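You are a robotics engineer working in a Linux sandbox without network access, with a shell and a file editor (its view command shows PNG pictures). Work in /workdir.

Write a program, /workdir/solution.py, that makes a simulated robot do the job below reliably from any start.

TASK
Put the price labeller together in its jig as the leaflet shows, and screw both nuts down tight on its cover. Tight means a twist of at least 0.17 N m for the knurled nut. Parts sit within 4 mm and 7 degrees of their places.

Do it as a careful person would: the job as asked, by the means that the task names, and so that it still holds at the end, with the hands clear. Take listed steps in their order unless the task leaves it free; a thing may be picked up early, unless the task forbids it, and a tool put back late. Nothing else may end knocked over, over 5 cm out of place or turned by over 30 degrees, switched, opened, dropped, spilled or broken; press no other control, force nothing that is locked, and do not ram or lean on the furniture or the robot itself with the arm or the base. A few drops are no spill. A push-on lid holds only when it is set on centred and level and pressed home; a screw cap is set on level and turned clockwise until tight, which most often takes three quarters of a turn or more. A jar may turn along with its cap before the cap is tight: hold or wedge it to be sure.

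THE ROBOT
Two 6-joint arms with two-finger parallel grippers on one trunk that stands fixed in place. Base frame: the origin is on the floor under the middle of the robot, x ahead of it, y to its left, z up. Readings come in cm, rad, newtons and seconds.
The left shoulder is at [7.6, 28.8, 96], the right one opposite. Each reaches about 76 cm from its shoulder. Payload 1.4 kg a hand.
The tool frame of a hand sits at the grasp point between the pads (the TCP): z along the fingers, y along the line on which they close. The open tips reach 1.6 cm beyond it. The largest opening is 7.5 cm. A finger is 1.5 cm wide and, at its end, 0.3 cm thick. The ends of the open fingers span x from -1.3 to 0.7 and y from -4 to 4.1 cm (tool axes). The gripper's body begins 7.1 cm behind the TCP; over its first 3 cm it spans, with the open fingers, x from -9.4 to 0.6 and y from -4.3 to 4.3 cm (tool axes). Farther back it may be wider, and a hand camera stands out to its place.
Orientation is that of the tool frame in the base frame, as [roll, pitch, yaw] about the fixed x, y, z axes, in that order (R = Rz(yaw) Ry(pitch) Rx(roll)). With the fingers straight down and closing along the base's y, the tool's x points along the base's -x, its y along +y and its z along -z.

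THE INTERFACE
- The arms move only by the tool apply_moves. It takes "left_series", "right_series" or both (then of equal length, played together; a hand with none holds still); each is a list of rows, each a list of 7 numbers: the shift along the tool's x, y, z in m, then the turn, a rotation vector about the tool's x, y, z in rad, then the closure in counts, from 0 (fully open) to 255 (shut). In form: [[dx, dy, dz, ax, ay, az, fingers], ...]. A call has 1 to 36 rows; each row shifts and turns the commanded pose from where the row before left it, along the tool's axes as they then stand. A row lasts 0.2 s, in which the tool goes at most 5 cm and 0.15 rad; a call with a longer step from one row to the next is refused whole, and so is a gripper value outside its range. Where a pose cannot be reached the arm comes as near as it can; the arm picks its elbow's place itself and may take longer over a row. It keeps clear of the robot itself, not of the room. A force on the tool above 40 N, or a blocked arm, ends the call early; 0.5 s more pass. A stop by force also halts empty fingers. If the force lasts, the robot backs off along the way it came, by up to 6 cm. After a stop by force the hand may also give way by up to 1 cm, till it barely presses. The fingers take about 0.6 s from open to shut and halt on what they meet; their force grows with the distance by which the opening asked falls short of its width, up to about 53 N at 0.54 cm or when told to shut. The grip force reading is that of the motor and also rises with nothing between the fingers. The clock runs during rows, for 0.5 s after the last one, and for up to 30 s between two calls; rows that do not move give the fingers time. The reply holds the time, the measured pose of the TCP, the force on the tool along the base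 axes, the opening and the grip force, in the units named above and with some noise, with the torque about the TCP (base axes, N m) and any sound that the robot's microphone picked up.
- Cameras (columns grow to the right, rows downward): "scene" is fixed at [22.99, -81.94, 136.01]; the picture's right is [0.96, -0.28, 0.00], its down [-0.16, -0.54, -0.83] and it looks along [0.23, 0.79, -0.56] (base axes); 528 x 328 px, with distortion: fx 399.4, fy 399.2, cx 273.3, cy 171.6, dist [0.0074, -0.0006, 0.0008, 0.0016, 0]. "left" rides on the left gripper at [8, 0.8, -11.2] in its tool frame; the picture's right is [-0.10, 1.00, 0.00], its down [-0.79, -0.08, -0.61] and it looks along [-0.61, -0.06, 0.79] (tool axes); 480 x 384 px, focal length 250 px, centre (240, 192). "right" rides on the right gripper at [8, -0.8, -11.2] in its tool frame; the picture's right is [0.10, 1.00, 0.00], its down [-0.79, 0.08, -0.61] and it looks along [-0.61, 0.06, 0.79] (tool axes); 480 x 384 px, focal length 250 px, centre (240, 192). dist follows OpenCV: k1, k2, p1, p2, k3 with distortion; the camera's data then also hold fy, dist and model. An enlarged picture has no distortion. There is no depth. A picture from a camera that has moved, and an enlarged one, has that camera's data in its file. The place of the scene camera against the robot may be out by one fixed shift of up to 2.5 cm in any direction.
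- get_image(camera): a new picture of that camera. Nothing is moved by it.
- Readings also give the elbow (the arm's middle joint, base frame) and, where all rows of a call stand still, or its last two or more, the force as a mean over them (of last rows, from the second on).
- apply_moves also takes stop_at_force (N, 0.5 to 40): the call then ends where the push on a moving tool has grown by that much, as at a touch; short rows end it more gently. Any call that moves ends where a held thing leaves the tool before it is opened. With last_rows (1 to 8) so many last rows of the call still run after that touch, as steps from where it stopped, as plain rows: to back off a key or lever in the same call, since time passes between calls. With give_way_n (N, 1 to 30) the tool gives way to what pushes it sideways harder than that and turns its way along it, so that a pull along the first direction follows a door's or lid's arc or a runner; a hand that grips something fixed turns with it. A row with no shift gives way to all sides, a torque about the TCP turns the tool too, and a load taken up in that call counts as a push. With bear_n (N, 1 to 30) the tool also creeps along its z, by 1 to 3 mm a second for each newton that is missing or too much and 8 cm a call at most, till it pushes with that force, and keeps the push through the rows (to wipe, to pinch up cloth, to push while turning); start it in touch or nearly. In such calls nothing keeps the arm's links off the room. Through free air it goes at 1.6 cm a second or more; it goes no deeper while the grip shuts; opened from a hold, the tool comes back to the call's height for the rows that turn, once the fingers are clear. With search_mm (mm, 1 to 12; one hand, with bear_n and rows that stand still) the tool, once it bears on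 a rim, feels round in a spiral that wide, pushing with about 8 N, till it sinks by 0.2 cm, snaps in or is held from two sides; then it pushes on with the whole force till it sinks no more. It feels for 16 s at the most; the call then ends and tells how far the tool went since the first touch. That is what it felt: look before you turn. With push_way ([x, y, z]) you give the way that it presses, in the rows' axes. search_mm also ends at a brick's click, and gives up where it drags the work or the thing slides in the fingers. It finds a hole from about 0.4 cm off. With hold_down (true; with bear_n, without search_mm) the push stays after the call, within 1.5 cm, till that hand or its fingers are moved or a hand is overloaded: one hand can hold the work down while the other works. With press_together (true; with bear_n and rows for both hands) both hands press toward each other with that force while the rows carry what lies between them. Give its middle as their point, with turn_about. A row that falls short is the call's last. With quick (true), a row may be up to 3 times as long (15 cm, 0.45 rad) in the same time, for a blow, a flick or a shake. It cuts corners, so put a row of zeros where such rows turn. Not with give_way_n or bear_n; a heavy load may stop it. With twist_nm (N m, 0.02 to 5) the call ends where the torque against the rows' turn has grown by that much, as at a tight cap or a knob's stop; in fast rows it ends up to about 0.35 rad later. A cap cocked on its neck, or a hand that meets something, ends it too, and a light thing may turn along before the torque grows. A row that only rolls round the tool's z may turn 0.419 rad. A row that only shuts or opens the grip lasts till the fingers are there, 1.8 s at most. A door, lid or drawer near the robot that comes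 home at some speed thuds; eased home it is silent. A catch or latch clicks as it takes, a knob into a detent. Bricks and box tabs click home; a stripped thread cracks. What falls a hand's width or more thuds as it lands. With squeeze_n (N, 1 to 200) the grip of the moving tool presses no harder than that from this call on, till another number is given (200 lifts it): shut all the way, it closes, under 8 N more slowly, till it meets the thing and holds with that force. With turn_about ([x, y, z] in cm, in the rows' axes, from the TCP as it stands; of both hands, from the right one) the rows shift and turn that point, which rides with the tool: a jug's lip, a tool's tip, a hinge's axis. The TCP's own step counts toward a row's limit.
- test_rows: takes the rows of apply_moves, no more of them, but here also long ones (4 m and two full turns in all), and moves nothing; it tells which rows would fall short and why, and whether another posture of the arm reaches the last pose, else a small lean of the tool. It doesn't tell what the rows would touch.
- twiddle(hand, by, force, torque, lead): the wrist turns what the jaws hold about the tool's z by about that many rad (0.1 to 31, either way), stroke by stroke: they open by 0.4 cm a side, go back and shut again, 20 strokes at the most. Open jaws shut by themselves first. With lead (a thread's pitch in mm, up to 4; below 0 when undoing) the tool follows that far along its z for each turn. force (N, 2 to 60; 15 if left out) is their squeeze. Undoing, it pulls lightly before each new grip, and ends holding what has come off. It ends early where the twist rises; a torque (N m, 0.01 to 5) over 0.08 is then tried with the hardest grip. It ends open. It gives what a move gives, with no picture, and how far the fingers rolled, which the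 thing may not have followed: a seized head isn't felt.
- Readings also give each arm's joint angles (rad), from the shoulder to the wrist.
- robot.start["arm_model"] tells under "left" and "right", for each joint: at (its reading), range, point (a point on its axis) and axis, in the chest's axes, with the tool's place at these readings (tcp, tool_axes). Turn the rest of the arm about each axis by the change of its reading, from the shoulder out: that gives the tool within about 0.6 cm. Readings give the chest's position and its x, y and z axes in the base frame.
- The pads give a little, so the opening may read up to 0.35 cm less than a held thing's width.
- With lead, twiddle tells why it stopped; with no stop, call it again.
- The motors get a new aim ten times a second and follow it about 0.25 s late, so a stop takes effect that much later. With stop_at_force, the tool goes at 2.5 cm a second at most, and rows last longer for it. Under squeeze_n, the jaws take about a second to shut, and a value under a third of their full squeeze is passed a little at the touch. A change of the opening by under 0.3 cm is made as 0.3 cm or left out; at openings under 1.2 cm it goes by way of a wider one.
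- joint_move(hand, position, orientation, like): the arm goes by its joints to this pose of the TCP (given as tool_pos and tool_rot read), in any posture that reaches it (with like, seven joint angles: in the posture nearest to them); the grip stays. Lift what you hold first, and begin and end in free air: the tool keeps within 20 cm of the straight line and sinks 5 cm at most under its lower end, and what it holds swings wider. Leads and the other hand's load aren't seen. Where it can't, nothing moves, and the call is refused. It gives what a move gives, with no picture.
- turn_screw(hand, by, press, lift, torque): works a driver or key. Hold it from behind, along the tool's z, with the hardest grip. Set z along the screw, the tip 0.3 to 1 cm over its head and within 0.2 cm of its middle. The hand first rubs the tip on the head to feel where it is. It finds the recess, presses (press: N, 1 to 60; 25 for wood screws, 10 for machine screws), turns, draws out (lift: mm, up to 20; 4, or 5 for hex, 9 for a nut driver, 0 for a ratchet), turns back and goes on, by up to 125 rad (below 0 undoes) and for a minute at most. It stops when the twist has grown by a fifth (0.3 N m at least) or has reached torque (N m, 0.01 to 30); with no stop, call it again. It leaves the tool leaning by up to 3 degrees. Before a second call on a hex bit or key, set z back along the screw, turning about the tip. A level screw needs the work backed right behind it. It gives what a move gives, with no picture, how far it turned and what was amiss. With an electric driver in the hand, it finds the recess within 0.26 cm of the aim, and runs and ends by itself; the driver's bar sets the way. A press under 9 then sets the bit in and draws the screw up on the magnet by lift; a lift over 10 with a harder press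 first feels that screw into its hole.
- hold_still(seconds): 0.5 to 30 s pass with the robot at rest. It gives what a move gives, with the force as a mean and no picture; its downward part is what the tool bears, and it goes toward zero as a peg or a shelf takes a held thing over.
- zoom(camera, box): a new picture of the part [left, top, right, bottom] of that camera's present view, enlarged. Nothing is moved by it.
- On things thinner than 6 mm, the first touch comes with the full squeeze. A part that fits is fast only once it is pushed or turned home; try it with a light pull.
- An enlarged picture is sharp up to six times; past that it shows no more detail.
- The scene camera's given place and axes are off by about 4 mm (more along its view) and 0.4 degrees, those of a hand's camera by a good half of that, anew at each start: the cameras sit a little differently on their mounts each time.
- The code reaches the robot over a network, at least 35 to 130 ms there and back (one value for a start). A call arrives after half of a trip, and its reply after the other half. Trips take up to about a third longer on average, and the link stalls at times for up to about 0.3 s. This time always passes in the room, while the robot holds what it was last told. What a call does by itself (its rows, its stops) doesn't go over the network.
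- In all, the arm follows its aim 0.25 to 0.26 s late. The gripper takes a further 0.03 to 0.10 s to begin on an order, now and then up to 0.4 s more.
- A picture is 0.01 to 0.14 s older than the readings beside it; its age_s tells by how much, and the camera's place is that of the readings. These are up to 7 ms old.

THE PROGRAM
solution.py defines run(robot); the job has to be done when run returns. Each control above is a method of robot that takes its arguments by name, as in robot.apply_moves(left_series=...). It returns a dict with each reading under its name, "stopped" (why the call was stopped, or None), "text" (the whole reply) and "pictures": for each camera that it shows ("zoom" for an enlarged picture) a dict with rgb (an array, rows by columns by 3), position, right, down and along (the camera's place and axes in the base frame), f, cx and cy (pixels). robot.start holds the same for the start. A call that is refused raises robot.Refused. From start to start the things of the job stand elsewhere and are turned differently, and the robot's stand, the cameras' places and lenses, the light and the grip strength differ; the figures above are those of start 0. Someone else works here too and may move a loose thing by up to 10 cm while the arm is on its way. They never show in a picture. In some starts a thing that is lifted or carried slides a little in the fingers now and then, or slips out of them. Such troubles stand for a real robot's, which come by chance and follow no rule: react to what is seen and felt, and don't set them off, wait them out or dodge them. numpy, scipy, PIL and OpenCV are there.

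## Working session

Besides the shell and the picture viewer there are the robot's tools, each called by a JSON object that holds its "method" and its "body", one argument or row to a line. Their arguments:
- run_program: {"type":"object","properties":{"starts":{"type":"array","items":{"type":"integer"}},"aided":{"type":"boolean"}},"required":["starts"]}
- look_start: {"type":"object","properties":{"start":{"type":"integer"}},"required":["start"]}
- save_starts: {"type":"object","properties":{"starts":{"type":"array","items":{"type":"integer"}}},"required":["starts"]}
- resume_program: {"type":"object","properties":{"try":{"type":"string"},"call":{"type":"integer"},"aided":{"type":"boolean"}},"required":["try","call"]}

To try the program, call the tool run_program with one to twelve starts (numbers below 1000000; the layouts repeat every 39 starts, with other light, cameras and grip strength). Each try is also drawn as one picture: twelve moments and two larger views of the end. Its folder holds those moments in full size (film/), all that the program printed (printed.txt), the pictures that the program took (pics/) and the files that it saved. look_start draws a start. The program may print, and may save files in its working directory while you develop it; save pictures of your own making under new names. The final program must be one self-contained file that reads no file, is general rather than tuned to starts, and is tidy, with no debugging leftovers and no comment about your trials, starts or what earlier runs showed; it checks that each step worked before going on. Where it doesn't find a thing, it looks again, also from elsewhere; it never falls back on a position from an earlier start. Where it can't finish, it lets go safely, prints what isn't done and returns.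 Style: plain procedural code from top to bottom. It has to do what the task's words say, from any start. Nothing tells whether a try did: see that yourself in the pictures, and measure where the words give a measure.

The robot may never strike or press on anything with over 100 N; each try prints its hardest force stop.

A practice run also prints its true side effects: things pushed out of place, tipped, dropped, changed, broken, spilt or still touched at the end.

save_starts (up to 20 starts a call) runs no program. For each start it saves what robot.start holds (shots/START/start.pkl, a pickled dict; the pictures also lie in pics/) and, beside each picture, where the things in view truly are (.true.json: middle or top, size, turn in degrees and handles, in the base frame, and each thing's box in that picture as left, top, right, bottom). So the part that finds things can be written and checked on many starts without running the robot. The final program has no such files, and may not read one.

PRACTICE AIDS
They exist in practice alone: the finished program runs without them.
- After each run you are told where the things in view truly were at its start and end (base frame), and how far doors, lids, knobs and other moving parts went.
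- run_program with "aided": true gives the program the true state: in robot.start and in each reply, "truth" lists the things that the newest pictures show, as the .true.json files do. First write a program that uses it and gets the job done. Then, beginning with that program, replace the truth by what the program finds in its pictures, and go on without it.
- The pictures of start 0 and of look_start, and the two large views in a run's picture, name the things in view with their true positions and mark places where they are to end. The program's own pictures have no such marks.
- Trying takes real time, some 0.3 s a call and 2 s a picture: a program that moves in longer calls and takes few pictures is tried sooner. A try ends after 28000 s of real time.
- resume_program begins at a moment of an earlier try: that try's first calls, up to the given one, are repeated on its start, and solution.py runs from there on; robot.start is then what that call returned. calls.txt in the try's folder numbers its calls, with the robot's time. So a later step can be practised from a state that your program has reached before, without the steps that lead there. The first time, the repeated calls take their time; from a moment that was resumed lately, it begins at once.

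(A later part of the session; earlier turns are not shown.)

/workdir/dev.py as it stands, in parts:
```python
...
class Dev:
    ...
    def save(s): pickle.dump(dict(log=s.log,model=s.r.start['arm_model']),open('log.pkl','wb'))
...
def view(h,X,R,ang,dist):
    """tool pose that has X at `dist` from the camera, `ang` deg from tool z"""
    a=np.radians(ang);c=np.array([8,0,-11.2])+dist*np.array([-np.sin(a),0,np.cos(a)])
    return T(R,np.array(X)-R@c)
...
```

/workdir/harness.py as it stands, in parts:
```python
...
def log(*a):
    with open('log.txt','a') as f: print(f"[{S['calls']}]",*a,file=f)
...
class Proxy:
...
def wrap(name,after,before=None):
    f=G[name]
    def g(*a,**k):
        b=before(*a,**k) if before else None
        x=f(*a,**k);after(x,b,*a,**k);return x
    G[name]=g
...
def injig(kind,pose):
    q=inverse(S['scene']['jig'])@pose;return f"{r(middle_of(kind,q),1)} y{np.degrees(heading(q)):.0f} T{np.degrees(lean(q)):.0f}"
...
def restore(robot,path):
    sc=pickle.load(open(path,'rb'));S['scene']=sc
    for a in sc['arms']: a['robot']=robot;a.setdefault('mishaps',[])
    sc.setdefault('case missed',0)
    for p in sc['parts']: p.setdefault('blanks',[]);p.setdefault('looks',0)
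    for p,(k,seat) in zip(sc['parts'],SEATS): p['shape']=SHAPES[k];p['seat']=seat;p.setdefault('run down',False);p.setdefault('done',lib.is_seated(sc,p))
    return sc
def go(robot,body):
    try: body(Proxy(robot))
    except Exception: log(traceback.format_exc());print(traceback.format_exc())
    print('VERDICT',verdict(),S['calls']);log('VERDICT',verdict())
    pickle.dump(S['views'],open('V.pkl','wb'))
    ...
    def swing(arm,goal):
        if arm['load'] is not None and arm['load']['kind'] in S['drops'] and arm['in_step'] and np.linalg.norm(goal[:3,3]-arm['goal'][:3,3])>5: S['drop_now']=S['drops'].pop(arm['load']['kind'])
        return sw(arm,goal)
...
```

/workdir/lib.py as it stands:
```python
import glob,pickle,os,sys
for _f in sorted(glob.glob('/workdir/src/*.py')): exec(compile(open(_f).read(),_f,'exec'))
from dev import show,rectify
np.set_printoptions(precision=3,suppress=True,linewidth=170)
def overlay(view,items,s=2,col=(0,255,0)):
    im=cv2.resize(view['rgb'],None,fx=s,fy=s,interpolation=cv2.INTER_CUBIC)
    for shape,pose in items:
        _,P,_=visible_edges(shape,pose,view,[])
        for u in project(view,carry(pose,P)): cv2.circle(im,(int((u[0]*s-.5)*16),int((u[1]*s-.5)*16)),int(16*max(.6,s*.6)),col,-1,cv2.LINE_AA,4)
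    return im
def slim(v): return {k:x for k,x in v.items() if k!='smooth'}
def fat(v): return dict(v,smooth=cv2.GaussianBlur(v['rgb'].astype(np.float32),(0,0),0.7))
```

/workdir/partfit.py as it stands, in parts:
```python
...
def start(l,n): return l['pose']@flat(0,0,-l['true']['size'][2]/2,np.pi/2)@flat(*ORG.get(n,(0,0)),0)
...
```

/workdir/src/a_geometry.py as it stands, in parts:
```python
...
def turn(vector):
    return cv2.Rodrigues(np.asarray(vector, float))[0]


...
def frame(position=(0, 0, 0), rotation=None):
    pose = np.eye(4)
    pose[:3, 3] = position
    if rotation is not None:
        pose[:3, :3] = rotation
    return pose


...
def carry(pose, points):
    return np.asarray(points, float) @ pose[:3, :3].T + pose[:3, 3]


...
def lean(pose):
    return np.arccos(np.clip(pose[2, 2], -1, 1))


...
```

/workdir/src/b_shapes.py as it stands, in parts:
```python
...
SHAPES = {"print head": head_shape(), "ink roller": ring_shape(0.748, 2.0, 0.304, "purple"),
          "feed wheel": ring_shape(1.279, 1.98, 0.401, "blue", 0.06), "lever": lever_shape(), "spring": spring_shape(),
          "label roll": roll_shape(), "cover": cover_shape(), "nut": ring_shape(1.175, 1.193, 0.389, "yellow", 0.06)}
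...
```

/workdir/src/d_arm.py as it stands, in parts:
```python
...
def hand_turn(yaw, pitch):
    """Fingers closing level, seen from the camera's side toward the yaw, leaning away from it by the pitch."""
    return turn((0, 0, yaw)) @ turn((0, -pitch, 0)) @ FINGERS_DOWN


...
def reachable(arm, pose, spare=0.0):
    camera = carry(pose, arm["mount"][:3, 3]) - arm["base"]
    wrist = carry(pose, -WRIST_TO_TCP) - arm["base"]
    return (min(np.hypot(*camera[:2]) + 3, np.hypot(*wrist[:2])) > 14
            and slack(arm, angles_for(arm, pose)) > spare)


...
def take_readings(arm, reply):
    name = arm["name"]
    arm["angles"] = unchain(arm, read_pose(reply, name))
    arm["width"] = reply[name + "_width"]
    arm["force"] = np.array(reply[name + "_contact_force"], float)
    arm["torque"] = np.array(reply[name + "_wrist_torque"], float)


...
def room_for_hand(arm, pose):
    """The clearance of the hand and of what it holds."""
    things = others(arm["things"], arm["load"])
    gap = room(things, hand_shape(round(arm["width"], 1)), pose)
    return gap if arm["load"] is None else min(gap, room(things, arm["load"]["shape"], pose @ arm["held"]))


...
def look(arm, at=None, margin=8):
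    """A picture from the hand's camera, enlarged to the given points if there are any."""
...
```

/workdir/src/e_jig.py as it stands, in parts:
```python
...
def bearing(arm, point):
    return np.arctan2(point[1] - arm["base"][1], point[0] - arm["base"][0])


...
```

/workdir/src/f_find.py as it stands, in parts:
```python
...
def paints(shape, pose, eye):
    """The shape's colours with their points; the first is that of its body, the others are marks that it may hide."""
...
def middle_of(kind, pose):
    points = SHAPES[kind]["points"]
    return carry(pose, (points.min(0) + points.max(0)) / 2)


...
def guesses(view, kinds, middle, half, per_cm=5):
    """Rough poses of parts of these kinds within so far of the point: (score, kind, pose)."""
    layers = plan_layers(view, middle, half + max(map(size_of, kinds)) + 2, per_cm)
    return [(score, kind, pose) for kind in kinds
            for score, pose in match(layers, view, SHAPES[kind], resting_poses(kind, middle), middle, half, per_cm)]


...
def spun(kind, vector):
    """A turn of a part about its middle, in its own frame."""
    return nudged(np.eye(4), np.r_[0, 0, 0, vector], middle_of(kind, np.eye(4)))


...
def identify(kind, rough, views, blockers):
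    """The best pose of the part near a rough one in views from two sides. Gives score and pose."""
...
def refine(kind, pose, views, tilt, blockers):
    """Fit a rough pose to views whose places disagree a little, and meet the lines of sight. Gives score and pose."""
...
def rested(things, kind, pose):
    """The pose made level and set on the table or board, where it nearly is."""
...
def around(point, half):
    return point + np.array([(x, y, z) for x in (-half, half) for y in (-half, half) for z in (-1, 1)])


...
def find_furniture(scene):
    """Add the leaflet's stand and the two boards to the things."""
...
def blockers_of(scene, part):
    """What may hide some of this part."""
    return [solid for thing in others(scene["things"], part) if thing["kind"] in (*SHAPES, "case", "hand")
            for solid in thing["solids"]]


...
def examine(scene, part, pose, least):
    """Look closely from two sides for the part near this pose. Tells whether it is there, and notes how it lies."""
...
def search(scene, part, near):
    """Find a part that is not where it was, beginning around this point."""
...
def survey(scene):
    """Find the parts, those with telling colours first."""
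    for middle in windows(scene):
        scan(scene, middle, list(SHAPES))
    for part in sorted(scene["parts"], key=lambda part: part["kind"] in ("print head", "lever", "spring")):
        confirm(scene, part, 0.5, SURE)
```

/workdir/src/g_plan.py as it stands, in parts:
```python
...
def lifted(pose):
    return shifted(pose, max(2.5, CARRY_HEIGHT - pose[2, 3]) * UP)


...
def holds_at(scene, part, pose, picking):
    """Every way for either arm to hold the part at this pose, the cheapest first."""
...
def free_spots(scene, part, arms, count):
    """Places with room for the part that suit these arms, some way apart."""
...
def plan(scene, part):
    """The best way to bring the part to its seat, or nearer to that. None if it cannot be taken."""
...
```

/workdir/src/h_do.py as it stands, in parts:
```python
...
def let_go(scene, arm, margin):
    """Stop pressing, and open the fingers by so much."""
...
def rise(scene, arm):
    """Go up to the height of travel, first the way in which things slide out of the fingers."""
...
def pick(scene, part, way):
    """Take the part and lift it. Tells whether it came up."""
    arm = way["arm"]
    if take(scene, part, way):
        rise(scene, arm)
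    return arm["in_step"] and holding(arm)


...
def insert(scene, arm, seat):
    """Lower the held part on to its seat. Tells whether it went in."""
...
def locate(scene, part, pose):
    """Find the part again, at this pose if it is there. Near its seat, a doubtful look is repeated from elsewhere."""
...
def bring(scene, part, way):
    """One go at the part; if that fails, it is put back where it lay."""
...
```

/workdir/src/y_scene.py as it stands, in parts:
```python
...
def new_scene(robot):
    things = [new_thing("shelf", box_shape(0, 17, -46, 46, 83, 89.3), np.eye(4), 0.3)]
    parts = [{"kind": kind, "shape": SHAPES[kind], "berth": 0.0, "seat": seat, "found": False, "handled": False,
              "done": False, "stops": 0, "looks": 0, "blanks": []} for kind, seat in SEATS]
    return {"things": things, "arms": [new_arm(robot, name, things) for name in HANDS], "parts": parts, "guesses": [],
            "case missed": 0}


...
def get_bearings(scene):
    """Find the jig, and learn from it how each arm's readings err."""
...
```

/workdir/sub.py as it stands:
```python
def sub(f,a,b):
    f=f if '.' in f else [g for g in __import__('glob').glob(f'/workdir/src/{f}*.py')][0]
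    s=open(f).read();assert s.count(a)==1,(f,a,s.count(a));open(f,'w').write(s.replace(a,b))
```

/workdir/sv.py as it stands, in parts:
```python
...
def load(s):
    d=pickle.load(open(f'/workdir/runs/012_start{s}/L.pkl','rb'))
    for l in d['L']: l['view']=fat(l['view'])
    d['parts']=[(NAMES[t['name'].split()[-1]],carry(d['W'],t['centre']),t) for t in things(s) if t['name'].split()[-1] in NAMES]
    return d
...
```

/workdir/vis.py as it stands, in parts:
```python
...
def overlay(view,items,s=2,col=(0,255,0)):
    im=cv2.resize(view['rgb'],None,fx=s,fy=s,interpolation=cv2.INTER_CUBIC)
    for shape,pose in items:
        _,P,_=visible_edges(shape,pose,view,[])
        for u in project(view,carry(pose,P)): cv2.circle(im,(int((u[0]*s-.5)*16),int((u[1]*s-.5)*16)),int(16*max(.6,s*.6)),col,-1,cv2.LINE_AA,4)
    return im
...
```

{"method": "resume_program", "body": {
  "try": "039_start29",
  "call": 155,
  "aided": true
}}

```text
start 29: the program ran to its end; ended at 259 s after 0 calls; force stops 0; side effects: none; picture: runs/044_start29/film.png
truly, at the start (base frame, cm): label roll middle [37.4, 15.6, 75.1], turned 169.0 degrees; feed wheel middle [40.4, 42.1, 75.4], turned 1.0 degrees; ink roller middle [50.5, 17.8, 75.0], turned 130.0 degrees; print head middle [45.4, 27.2, 75.9], turned -59.0 degrees; return spring middle [34.7, -0.1, 74.6], turned 66.0 degrees; squeeze lever middle [36.3, 31.9, 75.8], turned 178.0 degrees; labeller cover middle [47.0, -30.6, 76.1], turned 6.0 degrees; knurled nut middle [39.9, -41.6, 74.6], turned -24.0 degrees; knurled nut middle [40.5, -18.8, 75.4], turned -53.0 degrees; cover board middle [46.7, -27.3, 74.8], turned -84.0 degrees; labeller case middle [51.2, 1.1, 77.3], turned -90.0 degrees;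 labeller jig middle [51.0, 1.0, 75.2], turned -90.0 degrees; labeller parts board middle [48.5, 31.0, 75.2], turned -90.0 degrees
truly, at the end (base frame, cm): label roll middle [37.4, 15.6, 75.1], turned 169.0 degrees; feed wheel middle [40.4, 42.1, 75.4], turned 1.0 degrees; ink roller middle [50.5, 17.8, 75.0], turned 130.0 degrees; print head middle [45.4, 27.2, 75.9], turned -59.0 degrees; return spring middle [34.7, -0.1, 74.6], turned 66.0 degrees; squeeze lever middle [36.3, 31.9, 75.8], turned 178.0 degrees; labeller cover middle [47.0, -30.6, 76.1], turned 6.0 degrees; knurled nut middle [39.9, -41.6, 74.6], turned -24.0 degrees; knurled nut middle [40.5, -18.8, 75.4], turned -53.0 degrees; labeller parts board middle [48.5, 31.0, 75.2], turned -90.0 degrees; labeller case middle [51.2, 1.1, 77.3], turned -90.0 degrees; labeller jig middle [51.0, 1.0, 75.2], turned -90.0 degrees; small toilet cleaner bottle middle [66.6, 55.1, 82.9], turned 78.0 degrees; cover board middle [46.7, -27.3, 74.8], turned -84.0 degrees; labeller leaflet middle [77.8, 0.9, 87.3], turned -86.0 degrees; small bathroom cleaner bottle middle [74.4, 55.2, 82.9], turned -84.0 degrees
{'time_s': 259.0, 'left_tool_pos': [44.78, 26.65, 84.35], 'left_tool_rot': [-3.115, 0.328, -2.602], 'left_width': 0.0, 'right_tool_pos': [24.29, -43.92, 99.69], 'right_width': 0.0}
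print head [45.4, 27.2, 75.9] -59.0 0
squeeze lever [36.3, 31.9, 75.8] 178.0 0
```

```bash
cd /workdir; cat > /tmp/p2.py <<'EOF'
import sys; sys.path.insert(0,'/workdir')
from harness import *
from PIL import Image
sc=restore(None,'/workdir/runs/040_start29/scene_0.pkl')
arm=sc['arms'][0];part=sc['parts'][0];true=part['pose'].copy()
class R:
    def __init__(s,rep): s.rep=rep
    def zoom(s,**k): return s.rep
views=[]
for run in ('043','044'):
    rep=pickle.load(open(f'/workdir/runs/{run}_start29/start.pkl','rb'))
    take_readings(arm,rep);arm['robot']=R(rep)
    views.append(lib.look(arm,around(true[:3,3],3)))
pickle.dump((views,true,blockers_of(sc,part)),open('/tmp/head29.pkl','wb'))
k='print head';bl=blockers_of(sc,part)
foot=np.r_[middle_of(k,true)[:2],carry(true,SHAPES[k]['points'])[:,2].min()]
found=sorted([e+(i,) for i,v in enumerate(views) for e in guesses(v,[k],foot,2.5,8)],key=lambda e:-e[0])
for e in found[:16]: print(f'{e[0]:.2f}',e[3],injig(k,e[2]))
s,p=refine(k,true,views,.15,bl);print('from true',s,injig(k,p))
ims=[overlay(v,[(SHAPES[k],p)],1) for v in views]
for roll in (1.57,-1.57):
  for e in (0,1):
    st=true@spun(k,np.pi*e*UP)@spun(k,(roll,0,0))
    s,q=refine(k,rested(sc['things'],k,st),views,.15,bl);print('roll',roll,e,s,injig(k,q))
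    x=lib.identify(k,q,views,bl);print('   identify from it',x[0],injig(k,x[1]))
    if s>.6: ims+=[overlay(v,[(SHAPES[k],q)],1) for v in views]
ims=[cv2.resize(i,(480,384)) for i in ims]
Image.fromarray(np.vstack([np.hstack(ims[i:i+2]) for i in range(0,len(ims),2)])).save('/tmp/a.png')
EOF
cd /tmp; OMP_NUM_THREADS=1 OPENBLAS_NUM_THREADS=1 python p2.py; rm -f /tmp/log.txt
```

```text
1.11 1 (-5.7,26.5,1.9) y29 T0
1.06 0 (-5.7,26.2,1.9) y29 T0
0.94 1 (-5.7,26.7,1.9) y14 T0
0.92 0 (-5.5,26.5,1.9) y44 T0
0.90 0 (-5.8,26.6,1.9) y14 T0
0.85 0 (-5.8,26.3,2.0) y-151 T90
0.84 0 (-5.7,26.2,1.9) y-151 T0
0.83 0 (-5.8,26.5,1.8) y-161 T163
0.83 0 (-5.3,27.3,1.9) y-61 T0
0.82 0 (-5.7,27.5,1.9) y-46 T0
0.82 0 (-5.8,26.7,1.9) y-16 T0
0.81 0 (-5.7,26.5,1.8) y39 T163
0.80 1 (-5.7,26.2,1.9) y44 T0
0.79 0 (-5.8,26.3,2.0) y-166 T90
0.79 0 (-5.9,26.8,1.9) y-1 T0
0.78 1 (-4.4,27.2,1.9) y-151 T0
from true 0.8551319648093841 (-5.7,26.4,2.0) y31 T1
roll 1.57 0 0.06018624036328841 (-5.7,26.3,2.0) y25 T91
   identify from it 0.8777173913043478 (-5.7,26.3,1.5) y-149 T177
roll 1.57 1 0.0 (-5.8,26.4,2.1) y-148 T89
   identify from it 0.8662210144927536 (-5.7,26.3,1.4) y-149 T177
roll -1.57 0 0.0 (-5.7,26.5,2.0) y32 T89
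   identify from it 0.8551319648093841 (-5.7,26.4,2.0) y31 T1
roll -1.57 1 0.020396736151949944 (-5.7,26.3,2.2) y-155 T91
   identify from it 0.8551319648093841 (-5.7,26.4,2.0) y31 T1
```

```bash
cd /workdir; cat src/c_fit.py; sed -n 1,92p src/b_shapes.py
```

```text
# ---------------------------------------------------------------- fitting a shape to pictures

def project(view, points):
    seen = carry(inverse(view["pose"]), points)
    return seen[..., :2] / np.maximum(seen[..., 2:], 1e-3) * view["f"] + view["centre"]


def sample(image, pixels):
    pixels = (pixels - 0.5).astype(np.float32)
    return cv2.remap(image, pixels[..., 0], pixels[..., 1], cv2.INTER_LINEAR, borderMode=cv2.BORDER_REPLICATE)


def in_picture(view, pixels, border=0):
    height, width = view["rgb"].shape[:2]
    return np.all((pixels > border) & (pixels < (width - border, height - border)), axis=-1)


def rod_outline(radius, half, height, eye):
    """The contour of a rod that lies along y."""
    away, towards = np.hypot(eye[0], eye[2] - height), np.arctan2(eye[2] - height, eye[0])
    graze = np.arccos(min(1.0, radius / away))
    marks = [(towards + side * graze, y, 0) for side in (-1, 1) for y in np.linspace(0.2 - half, half - 0.2, 18)]
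    for end in (-half, half):
        facing = (eye[1] - end) * end > 0
        marks += [(towards + facing * np.pi + angle, end, 1) for angle in np.linspace(-1.1, 1.1, 14)]
    angle, y, across = np.transpose(marks)
    return (np.c_[radius * np.cos(angle), y, height + radius * np.sin(angle)],
            np.c_[-across * np.sin(angle), 1 - across, across * np.cos(angle)])


def outline(shape, eye):
    """The shape's edges and the contours of its round parts, in its own frame."""
    if "rod" in shape:
        return rod_outline(*shape["rod"], eye)
    points, tangents = [shape["points"]], [shape["tangents"]]
    for x, y, radius, low, high in shape["barrels"]:
        away = np.hypot(eye[0] - x, eye[1] - y)
        towards = np.arctan2(eye[1] - y, eye[0] - x)
        for side in (-1, 1):
            angle = towards + side * np.arccos(min(1.0, radius / away))
            z = np.linspace(low, high, 10)[1:-1]
            points.append(np.c_[0 * z + x + radius * np.cos(angle), 0 * z + y + radius * np.sin(angle), z])
            tangents.append(np.tile(UP, (len(z), 1)))
    return np.vstack(points), np.vstack(tangents)


def visible_edges(shape, pose, view, blockers):
    eye = view["pose"][:3, 3]
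    own_eye = carry(inverse(pose), eye)
    points, tangents = outline(shape, own_eye)
    world = carry(pose, points)
    keep = np.flatnonzero(in_picture(view, project(view, world), 4) & ((world - eye) @ view["pose"][:3, 2] > 2))
    keep = keep[~hidden(points[keep], own_eye, [] if "rod" in shape else shape["solids"])]
    keep = keep[~hidden(world[keep], eye, view["blockers"] + list(blockers), grow=0.08)]
    return keep, points[keep], tangents[keep]


def edge_strength(view, pixels, normals, reach):
    """How strong an edge is at each offset along each normal, from 0 to 1."""
    offsets = np.arange(-reach - 1, reach + 2)
    across = pixels[:, None] + offsets[None, :, None] * normals[:, None]
    along = np.c_[-normals[:, 1], normals[:, 0]][:, None]
    profiles = sum(sample(view["smooth"], across + k * along) for k in (-2, -1, 0, 1, 2)) / 5
    change = np.linalg.norm(profiles[:, 2:] - profiles[:, :-2], axis=2)
    return change / (change + 0.12 * profiles[:, 1:-1].max(2) + 6)


def edge_terms(view, pose, points, tangents, pivot):
    """Pixels and normals of edge points, and how a step of the pose moves them along these normals."""
    world = carry(pose, points)
    pixels = project(view, world)
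    along = unit(project(view, world + 0.01 * tangents @ pose[:3, :3].T) - pixels)
    normals = np.c_[-along[:, 1], along[:, 0]]
    seen = carry(inverse(view["pose"]), world)
    slope = np.c_[normals, -np.sum(normals * seen[:, :2], 1) / seen[:, 2]] * view["f"] / seen[:, 2:]
    slope = slope @ view["pose"][:3, :3].T
    return pixels, normals, np.c_[slope, np.cross(world - pivot, slope)]


def nearest_edges(strength, width):
    """Offset and strength of the likeliest edge on each profile."""
    reach = strength.shape[1] // 2
    offsets = np.arange(-reach, reach + 1)
    peaks = np.zeros_like(strength)
    inner = strength[:, 1:-1]
    peaks[:, 1:-1] = inner * (inner >= strength[:, :-2]) * (inner > strength[:, 2:]) * (inner > 0.17)
    best = np.clip(np.argmax(peaks * np.exp(-0.5 * (offsets / width) ** 2), 1), 1, 2 * reach - 1)
    rows = np.arange(len(best))
    before, at, after = (s / (1 - s) for s in (strength[rows, best + k] for k in (-1, 0, 1)))
    return offsets[best] + 0.5 * (before - after) / np.minimum(before - 2 * at + after, -1e-6), peaks[rows, best]


def coarse_step(terms, information, reach):
    """The step of the pose that lays most edge points on edges, by an annealed random search."""
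    random = np.random.default_rng(0)
    mean, spread = np.zeros(6), np.linalg.inv(information)
    for blur in (0.3, 0.2, 0.14, 0.1, 0.07, 0.05):
        steps = mean + random.standard_normal((500, 6)) @ np.linalg.cholesky(spread).T
        score = np.zeros(len(steps))
        for strength, slope in terms:
            half = strength.shape[1] // 2
            soft = ndimage.maximum_filter1d(strength, 1 + 2 * int(0.5 * blur * half * min(1, 0.8 / reach)), axis=1)
            soft = ndimage.gaussian_filter1d(soft, max(0.5, 0.4 * blur * half * min(1, 0.8 / reach)), axis=1)
            soft[:, [0, -1]] = np.median(soft)
            index = np.clip(np.rint(slope @ steps.T).astype(int) + half, 0, 2 * half)
            score += np.take_along_axis(soft, index, 1).sum(0)
        best = steps[np.argsort(-score)[:30]]
        mean, spread = best.mean(0), 1.3 * np.cov(best.T) + 0.03 * spread
    return best[0]


def fit_shape(shape, pose, views, spread, reach=0.5, pivot=None, blockers=(), axes=np.eye(3)):
    """Move the shape onto the edges in the views.

    The spread is the uncertainty of the given pose: three shifts and three turns about the pivot, along the
    given axes. Gives the pose, the share of its visible edges that the views bear out, and their number.
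    """
    start = pose
    pivot = pose[:3, 3] if pivot is None else pivot
    both = np.kron(np.eye(2), axes)
    information = both @ np.diag(1 / np.square(spread)) @ both.T
    widths = [width for width in (reach, reach / 2.5) if width > 0.2] + [0.15, 0.1, 0.05, 0.03]
    for width in widths:
        if width >= 0.1:
            edges = [(view, *visible_edges(shape, pose, view, blockers)[1:]) for view in views]
            edges = [entry for entry in edges if len(entry[1]) > 3]
            if not edges:
                return pose, 0.0, 0
        terms, slopes, offsets, strengths, scales = [], [], [], [], []
        for view, points, tangents in edges:
            pixels, normals, slope = edge_terms(view, pose, points, tangents, pivot)
            per_cm = np.median(np.linalg.norm(slope[:, :3], axis=1))
            soft = max(max(width, shape["rough"]) * per_cm, 1.2)
            strength = edge_strength(view, pixels, normals, int(soft if width > 0.2 else 2 * soft) + 2)
            offset, peak = nearest_edges(strength, soft)
            terms.append((strength, slope))
            slopes.append(slope)
            offsets.append(offset)
            strengths.append(peak)
            scales.append(np.full(len(offset), max(0.4 * soft, 0.6)))
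        if width > 0.2:
            pose = nudged(pose, coarse_step(terms, information * (reach / width) ** 2, width), pivot)
            continue
        slope, offset, peak, scale = (np.concatenate(part) for part in (slopes, offsets, strengths, scales))
        moved = np.r_[carry(pose @ inverse(start), pivot) - pivot, difference(pose, start)[3:]]
        step = np.zeros(6)
        for _ in range(5):
            weight = peak / (1 + ((offset - slope @ step) / scale) ** 2) ** 2 / (2 * scale) ** 2
            step = np.linalg.solve((slope.T * weight) @ slope + information,
                                   (slope.T * weight) @ offset - information @ moved)
        pose = nudged(pose, step, pivot)
    return pose, np.mean((np.abs(offset - slope @ step) < 2 * scale) & (peak > 0.25)), len(offset)


# ---------------------------------------------------------------- the labeller (frame: middle of the jig, on the table)

OUTLINE = np.array([(-4.795, -1.496), (-0.596, -2.133), (-0.586, -11.31), (1.629, -11.92), (3.758, -11.314),
                    (3.751, -2.106), (5.238, -0.506), (5.238, 10.717), (3.835, 12.021), (-2.985, 12.021),
                    (-4.795, 10.515)])
HALVES = [0, 1, 5, 6, 7, 8, 9, 10], [1, 2, 3, 4, 5]
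FLOOR, RIM, COIL_PITCH, LEVER_SLOT = 1.64, 3.0, 0.293, 0.58
NUT_DOWN, THREAD_START, LEAD = 4.35, 5.0, 0.1
LEVER_PIN, WHEEL_PIN, ROLLER_PIN, HUB = (-3.171, 0.299), (-2.575, 5.297), (-2.581, 9.295), (1.618, 1.701)
STUDS = ((3.62, 10.6), (1.6, -10.2))
POCKET, CRADLE, BOSS = (1.41, 7.69), (1.594, -5.495), (1.628, 1.705)
JIG_PEGS = ((-5.32, 1.494), (-5.323, 7.496), (-1.118, -5.498), (1.636, -12.46), (0.419, 12.541), (5.755, 1.506),
            (5.75, 7.493), (4.275, -7.488))


def jig_shape():
    shape = new_shape()
    for corners, z, step, margin in ((rectangle(-6.911, 6.915, -13.919, 13.912), 1.178, 0.7, 0.5),
                                     (rectangle(-5.556, -2.178, -10.008, -6.508), 1.587, 0.5, 0.1)):
        add_loop(shape, corners, z, step, margin)
        shape["solids"].append(prism(corners, 0, z))
    for peg in JIG_PEGS:
        add_post(shape, *peg, 0.496, 1.18, 2.309, (0.129, 0.265), 10)
    return shape


def case_shape():
    shape = jig_shape()
    shape["solids"] += [prism(inset(OUTLINE[half], 0.1), 1.2, FLOOR) for half in HALVES]
    inner = inset(OUTLINE, 0.343)
    for k in range(len(OUTLINE)):
        a, b, c, d = OUTLINE[k - 1], OUTLINE[k], inner[k - 1], inner[k]
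        if k == 1:
            a, c = a + LEVER_SLOT * (b - a), c + LEVER_SLOT * (d - c)
        for start, end, z in ((a, b, RIM), (c, d, RIM), (a, b, 1.257), (c, d, FLOOR)):
            add_line(shape, (*start, z), (*end, z), 0.35, 0.4)
        shape["solids"].append(prism([a, b, d, c], 1.2, RIM))
    for pin, radius, chamfer in ((LEVER_PIN, 0.29, 0.103), (WHEEL_PIN, 0.271, 0.095), (ROLLER_PIN, 0.19, 0.062)):
        add_post(shape, *pin, radius, FLOOR, 3.8, (chamfer, 0.178), 10)
    add_post(shape, *HUB, 1.234, FLOOR, 3.615, (0.137, 0.244))
    for stud in STUDS:
        add_post(shape, *stud, 0.567, FLOOR, 4.0, count=14)
        add_post(shape, *stud, 0.293, 4.0, 5.2, (0.085, 0.094), 10)
    outer = rectangle(-2.186, 2.186, -1.595, 1.595) + POCKET
    lip = inset(outer, 0.232)
    for k in range(4):
        shape["solids"].append(prism([outer[k - 1], outer[k], lip[k], lip[k - 1]], FLOOR, 2.28))
    for corners, z in ((outer, 2.28), (lip, 2.28), (outer, 1.67), (inset(outer, 0.37), 1.67)):
        add_loop(shape, corners, z, 0.35, 0.3)
    add_cradle(shape, CRADLE, FLOOR, 3.38)
    return shape


def add_cradle(shape, middle, low, high):
    for end in (-1, 1):
        for side in (-1, 1):
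            add_block(shape, rectangle(0.68, 0.98, 1.18, 1.83) * (side, end) + middle, low, high - 0.1)
        shape["solids"].append(prism(rectangle(-0.68, 0.68, 1.18, 1.83) * (1, end) + middle, low, high - 0.78))
        add_block(shape, rectangle(-0.625, 0.625, 2.13, 2.43) * (1, end) + middle, low, high)


# ---------------------------------------------------------------- the parts (frames: as they sit in the case)

def ring_shape(radius, height, hole, colour, rough=0.03):
    shape = dict(new_shape(), rough=rough)
    add_post(shape, 0, 0, radius, 0, height, count=48)
    for z in (0, height):
        add_ring(shape, 0, 0, hole, z, 20)
    for z in (0.4 * height, height - 0.1):
        add_paint(shape, colour, disc(0, 0, 0.4 * hole + 0.6 * radius, 8), z)
    return shape


def roll_shape():
    shape = ring_shape(2.793, 2.18, 1.486, "pale")
    add_ring(shape, 0, 0, 1.3, 2.18, 20)
    add_paint(shape, "brown", disc(0, 0, 1.36), 2.18)
    return shape


def head_shape():
    shape = new_shape()
    add_block(shape, rectangle(-1.77, 1.77, -1.175, 1.175), 0.03, 1.57, 0.2)
    shape["barrels"] += [(x, y, 0.1, 0.1, 1.47) for x, y in rectangle(-1.67, 1.67, -1.075, 1.075)]
    add_post(shape, 0.882, 0, 0.658, 1.57, 2.165)
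    add_loop(shape, rectangle(-1.38, -0.451, -1.046, 1.046), 1.57, 0.2)
    add_paint(shape, "dark", [(x, y) for x in (-1.5, -0.5, 0.5, 1.5) for y in (-0.95, 0.95)], 0.3)
    add_paint(shape, "dark", [(-0.15, -0.9), (-0.15, 0.9), (1.5, -0.95), (1.5, 0.95)], 1.5)
    add_paint(shape, "pale", disc(0.882, 0, 0.3, 6), 2.165)
    return shape
```

```bash
cd /workdir; cat dev_drop.py; cat lib.py | head -60; ls -la runs/*/V.pkl 2>/dev/null | wc -l; du -sh runs; ls shots | head -50 | tr '\n' ' '
```

```text
import sys; sys.path.insert(0,'/workdir')
from harness import *
def body(robot):
    S['cap']=1500
    arm_drops(list(SHAPES),int(abs(robot.start['left_tool_pos'][0])*1000),.12,.55)
    sc=lib.new_scene(robot);lib.get_bearings(sc);lib.find_furniture(sc);lib.survey(sc);out=[]
    for k,part in enumerate(sc['parts'][:8]):
        if k==7: lib.share_studs(sc)
        c=S['calls'];ok=lib.assemble(sc,part);out.append(f"{short(part)} {'ok' if ok else 'FAIL'} {S['calls']-c}")
        if not ok and part['found'] and on_jig(sc,middle_of(part['kind'],part['pose']),-2): break
    print(', '.join(out));lib.clear_hands(sc)
def run(robot): go(robot,body)
import glob,pickle,os,sys
for _f in sorted(glob.glob('/workdir/src/*.py')): exec(compile(open(_f).read(),_f,'exec'))
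from dev import show,rectify
np.set_printoptions(precision=3,suppress=True,linewidth=170)
def overlay(view,items,s=2,col=(0,255,0)):
    im=cv2.resize(view['rgb'],None,fx=s,fy=s,interpolation=cv2.INTER_CUBIC)
    for shape,pose in items:
        _,P,_=visible_edges(shape,pose,view,[])
        for u in project(view,carry(pose,P)): cv2.circle(im,(int((u[0]*s-.5)*16),int((u[1]*s-.5)*16)),int(16*max(.6,s*.6)),col,-1,cv2.LINE_AA,4)
    return im
def slim(v): return {k:x for k,x in v.items() if k!='smooth'}
def fat(v): return dict(v,smooth=cv2.GaussianBlur(v['rgb'].astype(np.float32),(0,0),0.7))
11
736M	runs
0 1 10 11 12 13 14 15 16 17 18 19 2 3 4 5 6 7 8 9 
```

View /tmp/a.png

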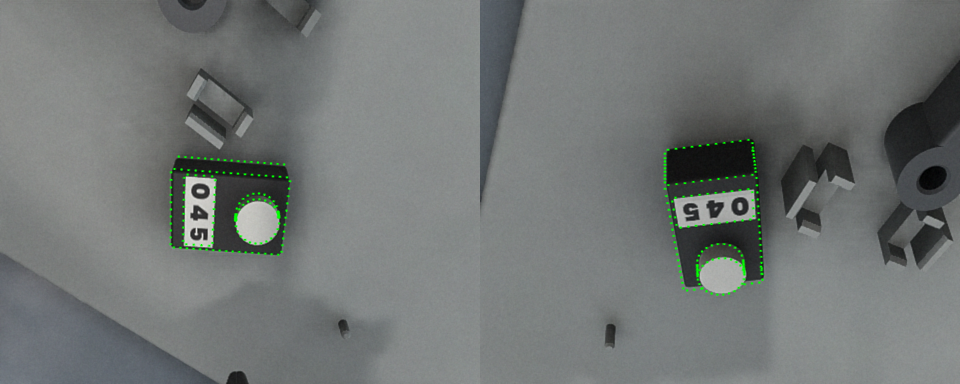

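```bash
cd /workdir
cat sub.py; python - <<'EOF'
from sub import sub
sub('f_find','''def identify(kind, rough, views, blockers):''','''def merit(kind, score, pose, views):
    """A pose that hides a part's marks fits its outline just as well, so one that shows them counts for more."""
    marks = [paints(SHAPES[kind], pose, view["pose"][:3, 3]).values() for view in views]
    return score * (1 if any(all(map(len, seen)) for seen in marks) else 0.75)


def identify(kind, rough, views, blockers):''')
sub('f_find','''    best = max([refine(kind, pose, views, tilt, blockers) for pose in starts], key=lambda entry: entry[0])
''','''    best = max([refine(kind, pose, views, tilt, blockers) for pose in starts], key=lambda fit: merit(kind, *fit, views))
''')
EOF
grep -n "add_paint" src/b_shapes.py
cat > dev_head.py <<'EOF'
import sys; sys.path.insert(0,'/workdir')
from harness import *
K='print head';D=[]
def truth():
    t=[t for t in S['truth'] if t['name']==K];return t[0] if t else None
def rec(x,b,kind,rough,views,blockers):
    if kind==K:
        t=truth();D.append(dict(call=S['calls'],rough=rough,views=[{k:v[k] for k in('rgb','pose','f','centre','blockers')} for v in views],blockers=blockers,truth=t,got=x,things=[th['pose'] for th in S['scene']['things'] if th['kind']=='board']))
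        log('   TRUE',t and (t['centre'],t['yaw'],t['tilt']),'WRONG' if t and x[0]>.6 and abs(np.degrees(lean(x[1]))-t['tilt'])>20 else '')
wrap('identify',rec)
def tumble(sc,part,rnd):
    picks=lib.holds_at(sc,part,part['pose'],True)
    if not picks: return False
    good=[p for p in picks if p['cost']<picks[0]['cost']+1.0];way=good[rnd.integers(len(good))];arm=way['arm']
    if not lib.pick(sc,part,way): lib.rise(sc,arm);return False
    spots=lib.free_spots(sc,part,(arm,),6);spot=spots[rnd.integers(len(spots))]
    for _ in range(50):
        g=frame(np.r_[spot[:2],TABLE+rnd.uniform(6,9)],hand_turn(bearing(arm,spot)+rnd.uniform(-1.2,1.2),rnd.uniform(.5,1.1))@turn((rnd.uniform(-.5,.5),0,0)))
        if reachable(arm,g,.05) and room_for_hand(arm,g)>.9: break
    else: g=lifted(frame(spot,hand_turn(bearing(arm,spot),.3)))
    lib.swing(arm,g);lib.let_go(sc,arm,.8);lib.rise(sc,arm);log('TUMBLED');return True
def body(robot):
    S['cap']=900;rnd=np.random.default_rng(int(abs(robot.start['left_tool_pos'][0])*1000))
    sc=lib.new_scene(robot);lib.get_bearings(sc);lib.find_furniture(sc);lib.survey(sc);part=sc['parts'][0];out=[]
    try:
        while S['calls']<620:
            if not part['found'] and not lib.search(sc,part,sc['jig'][:3,3]): out.append('lost');break
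            tumble(sc,part,rnd);lib.locate(sc,part,part['pose']);t=truth();first=t and t['tilt']
            for n in range(6):
                if not part['found'] or lean(part['pose'])<.3: break
                lib.examine(sc,part,part['pose'],FAIR)
                way=lib.plan(sc,part)
                if way is not None: lib.bring(sc,part,way)
                part['stops']=0;lib.locate(sc,part,part['pose'])
            t=truth();out.append(f"{first}>{t and t['tilt']}:{n}")
            for a in sc['arms']: a['mishaps']=[]
    finally:
        print(' '.join(out));pickle.dump(D,open('H.pkl','wb'));S['views']=[]
def run(robot): go(robot,body)
EOF
cat > /tmp/p3.py <<'EOF'
import sys; sys.path.insert(0,'/workdir')
from lib import *
views,true,bl=pickle.load(open('/tmp/head29.pkl','rb'));k='print head'
for e in (0,1):
    st=true@spun(k,np.pi*e*UP)@spun(k,(1.57,0,0));x=identify(k,st,views,bl);print(x[0],np.degrees(lean(x[1])))
EOF
OMP_NUM_THREADS=1 python /tmp/p3.py; cp dev_head.py solution.py
```

```text
def sub(f,a,b):
    f=f if '.' in f else [g for g in __import__('glob').glob(f'/workdir/src/{f}*.py')][0]
    s=open(f).read();assert s.count(a)==1,(f,a,s.count(a));open(f,'w').write(s.replace(a,b))
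71:        add_paint(shape, colour, disc(0, 0, 0.4 * hole + 0.6 * radius, 8), z)
78:    add_paint(shape, "brown", disc(0, 0, 1.36), 2.18)
88:    add_paint(shape, "dark", [(x, y) for x in (-1.5, -0.5, 0.5, 1.5) for y in (-0.95, 0.95)], 0.3)
89:    add_paint(shape, "dark", [(-0.15, -0.9), (-0.15, 0.9), (1.5, -0.95), (1.5, 0.95)], 1.5)
90:    add_paint(shape, "pale", disc(0.882, 0, 0.3, 6), 2.165)
110:        add_paint(shape, "grey", np.linspace(back[k] + front[k], back[k + 1] + front[k + 1], 7)[:-1] / 2, 1.0)
120:    add_paint(shape, "coil", [(x, y) for x in (-0.25, 0.25) for y in np.linspace(-1.6, 1.6, 7)], 0.6)
121:    add_paint(shape, "plain", [(x, y) for x in (-0.95, 0.95) for y in (-1.6, -0.5, 0.5, 1.6)], 0.6)
122:    add_paint(shape, "plain", [(0, -2.5), (0, 2.5)], 0.6)
136:    add_paint(shape, "orange", inset(OUTLINE, 0.8), 1.292)
0.8551319648093841 0.5757639717691699
0.8551319648093841 0.5754606588151554
```

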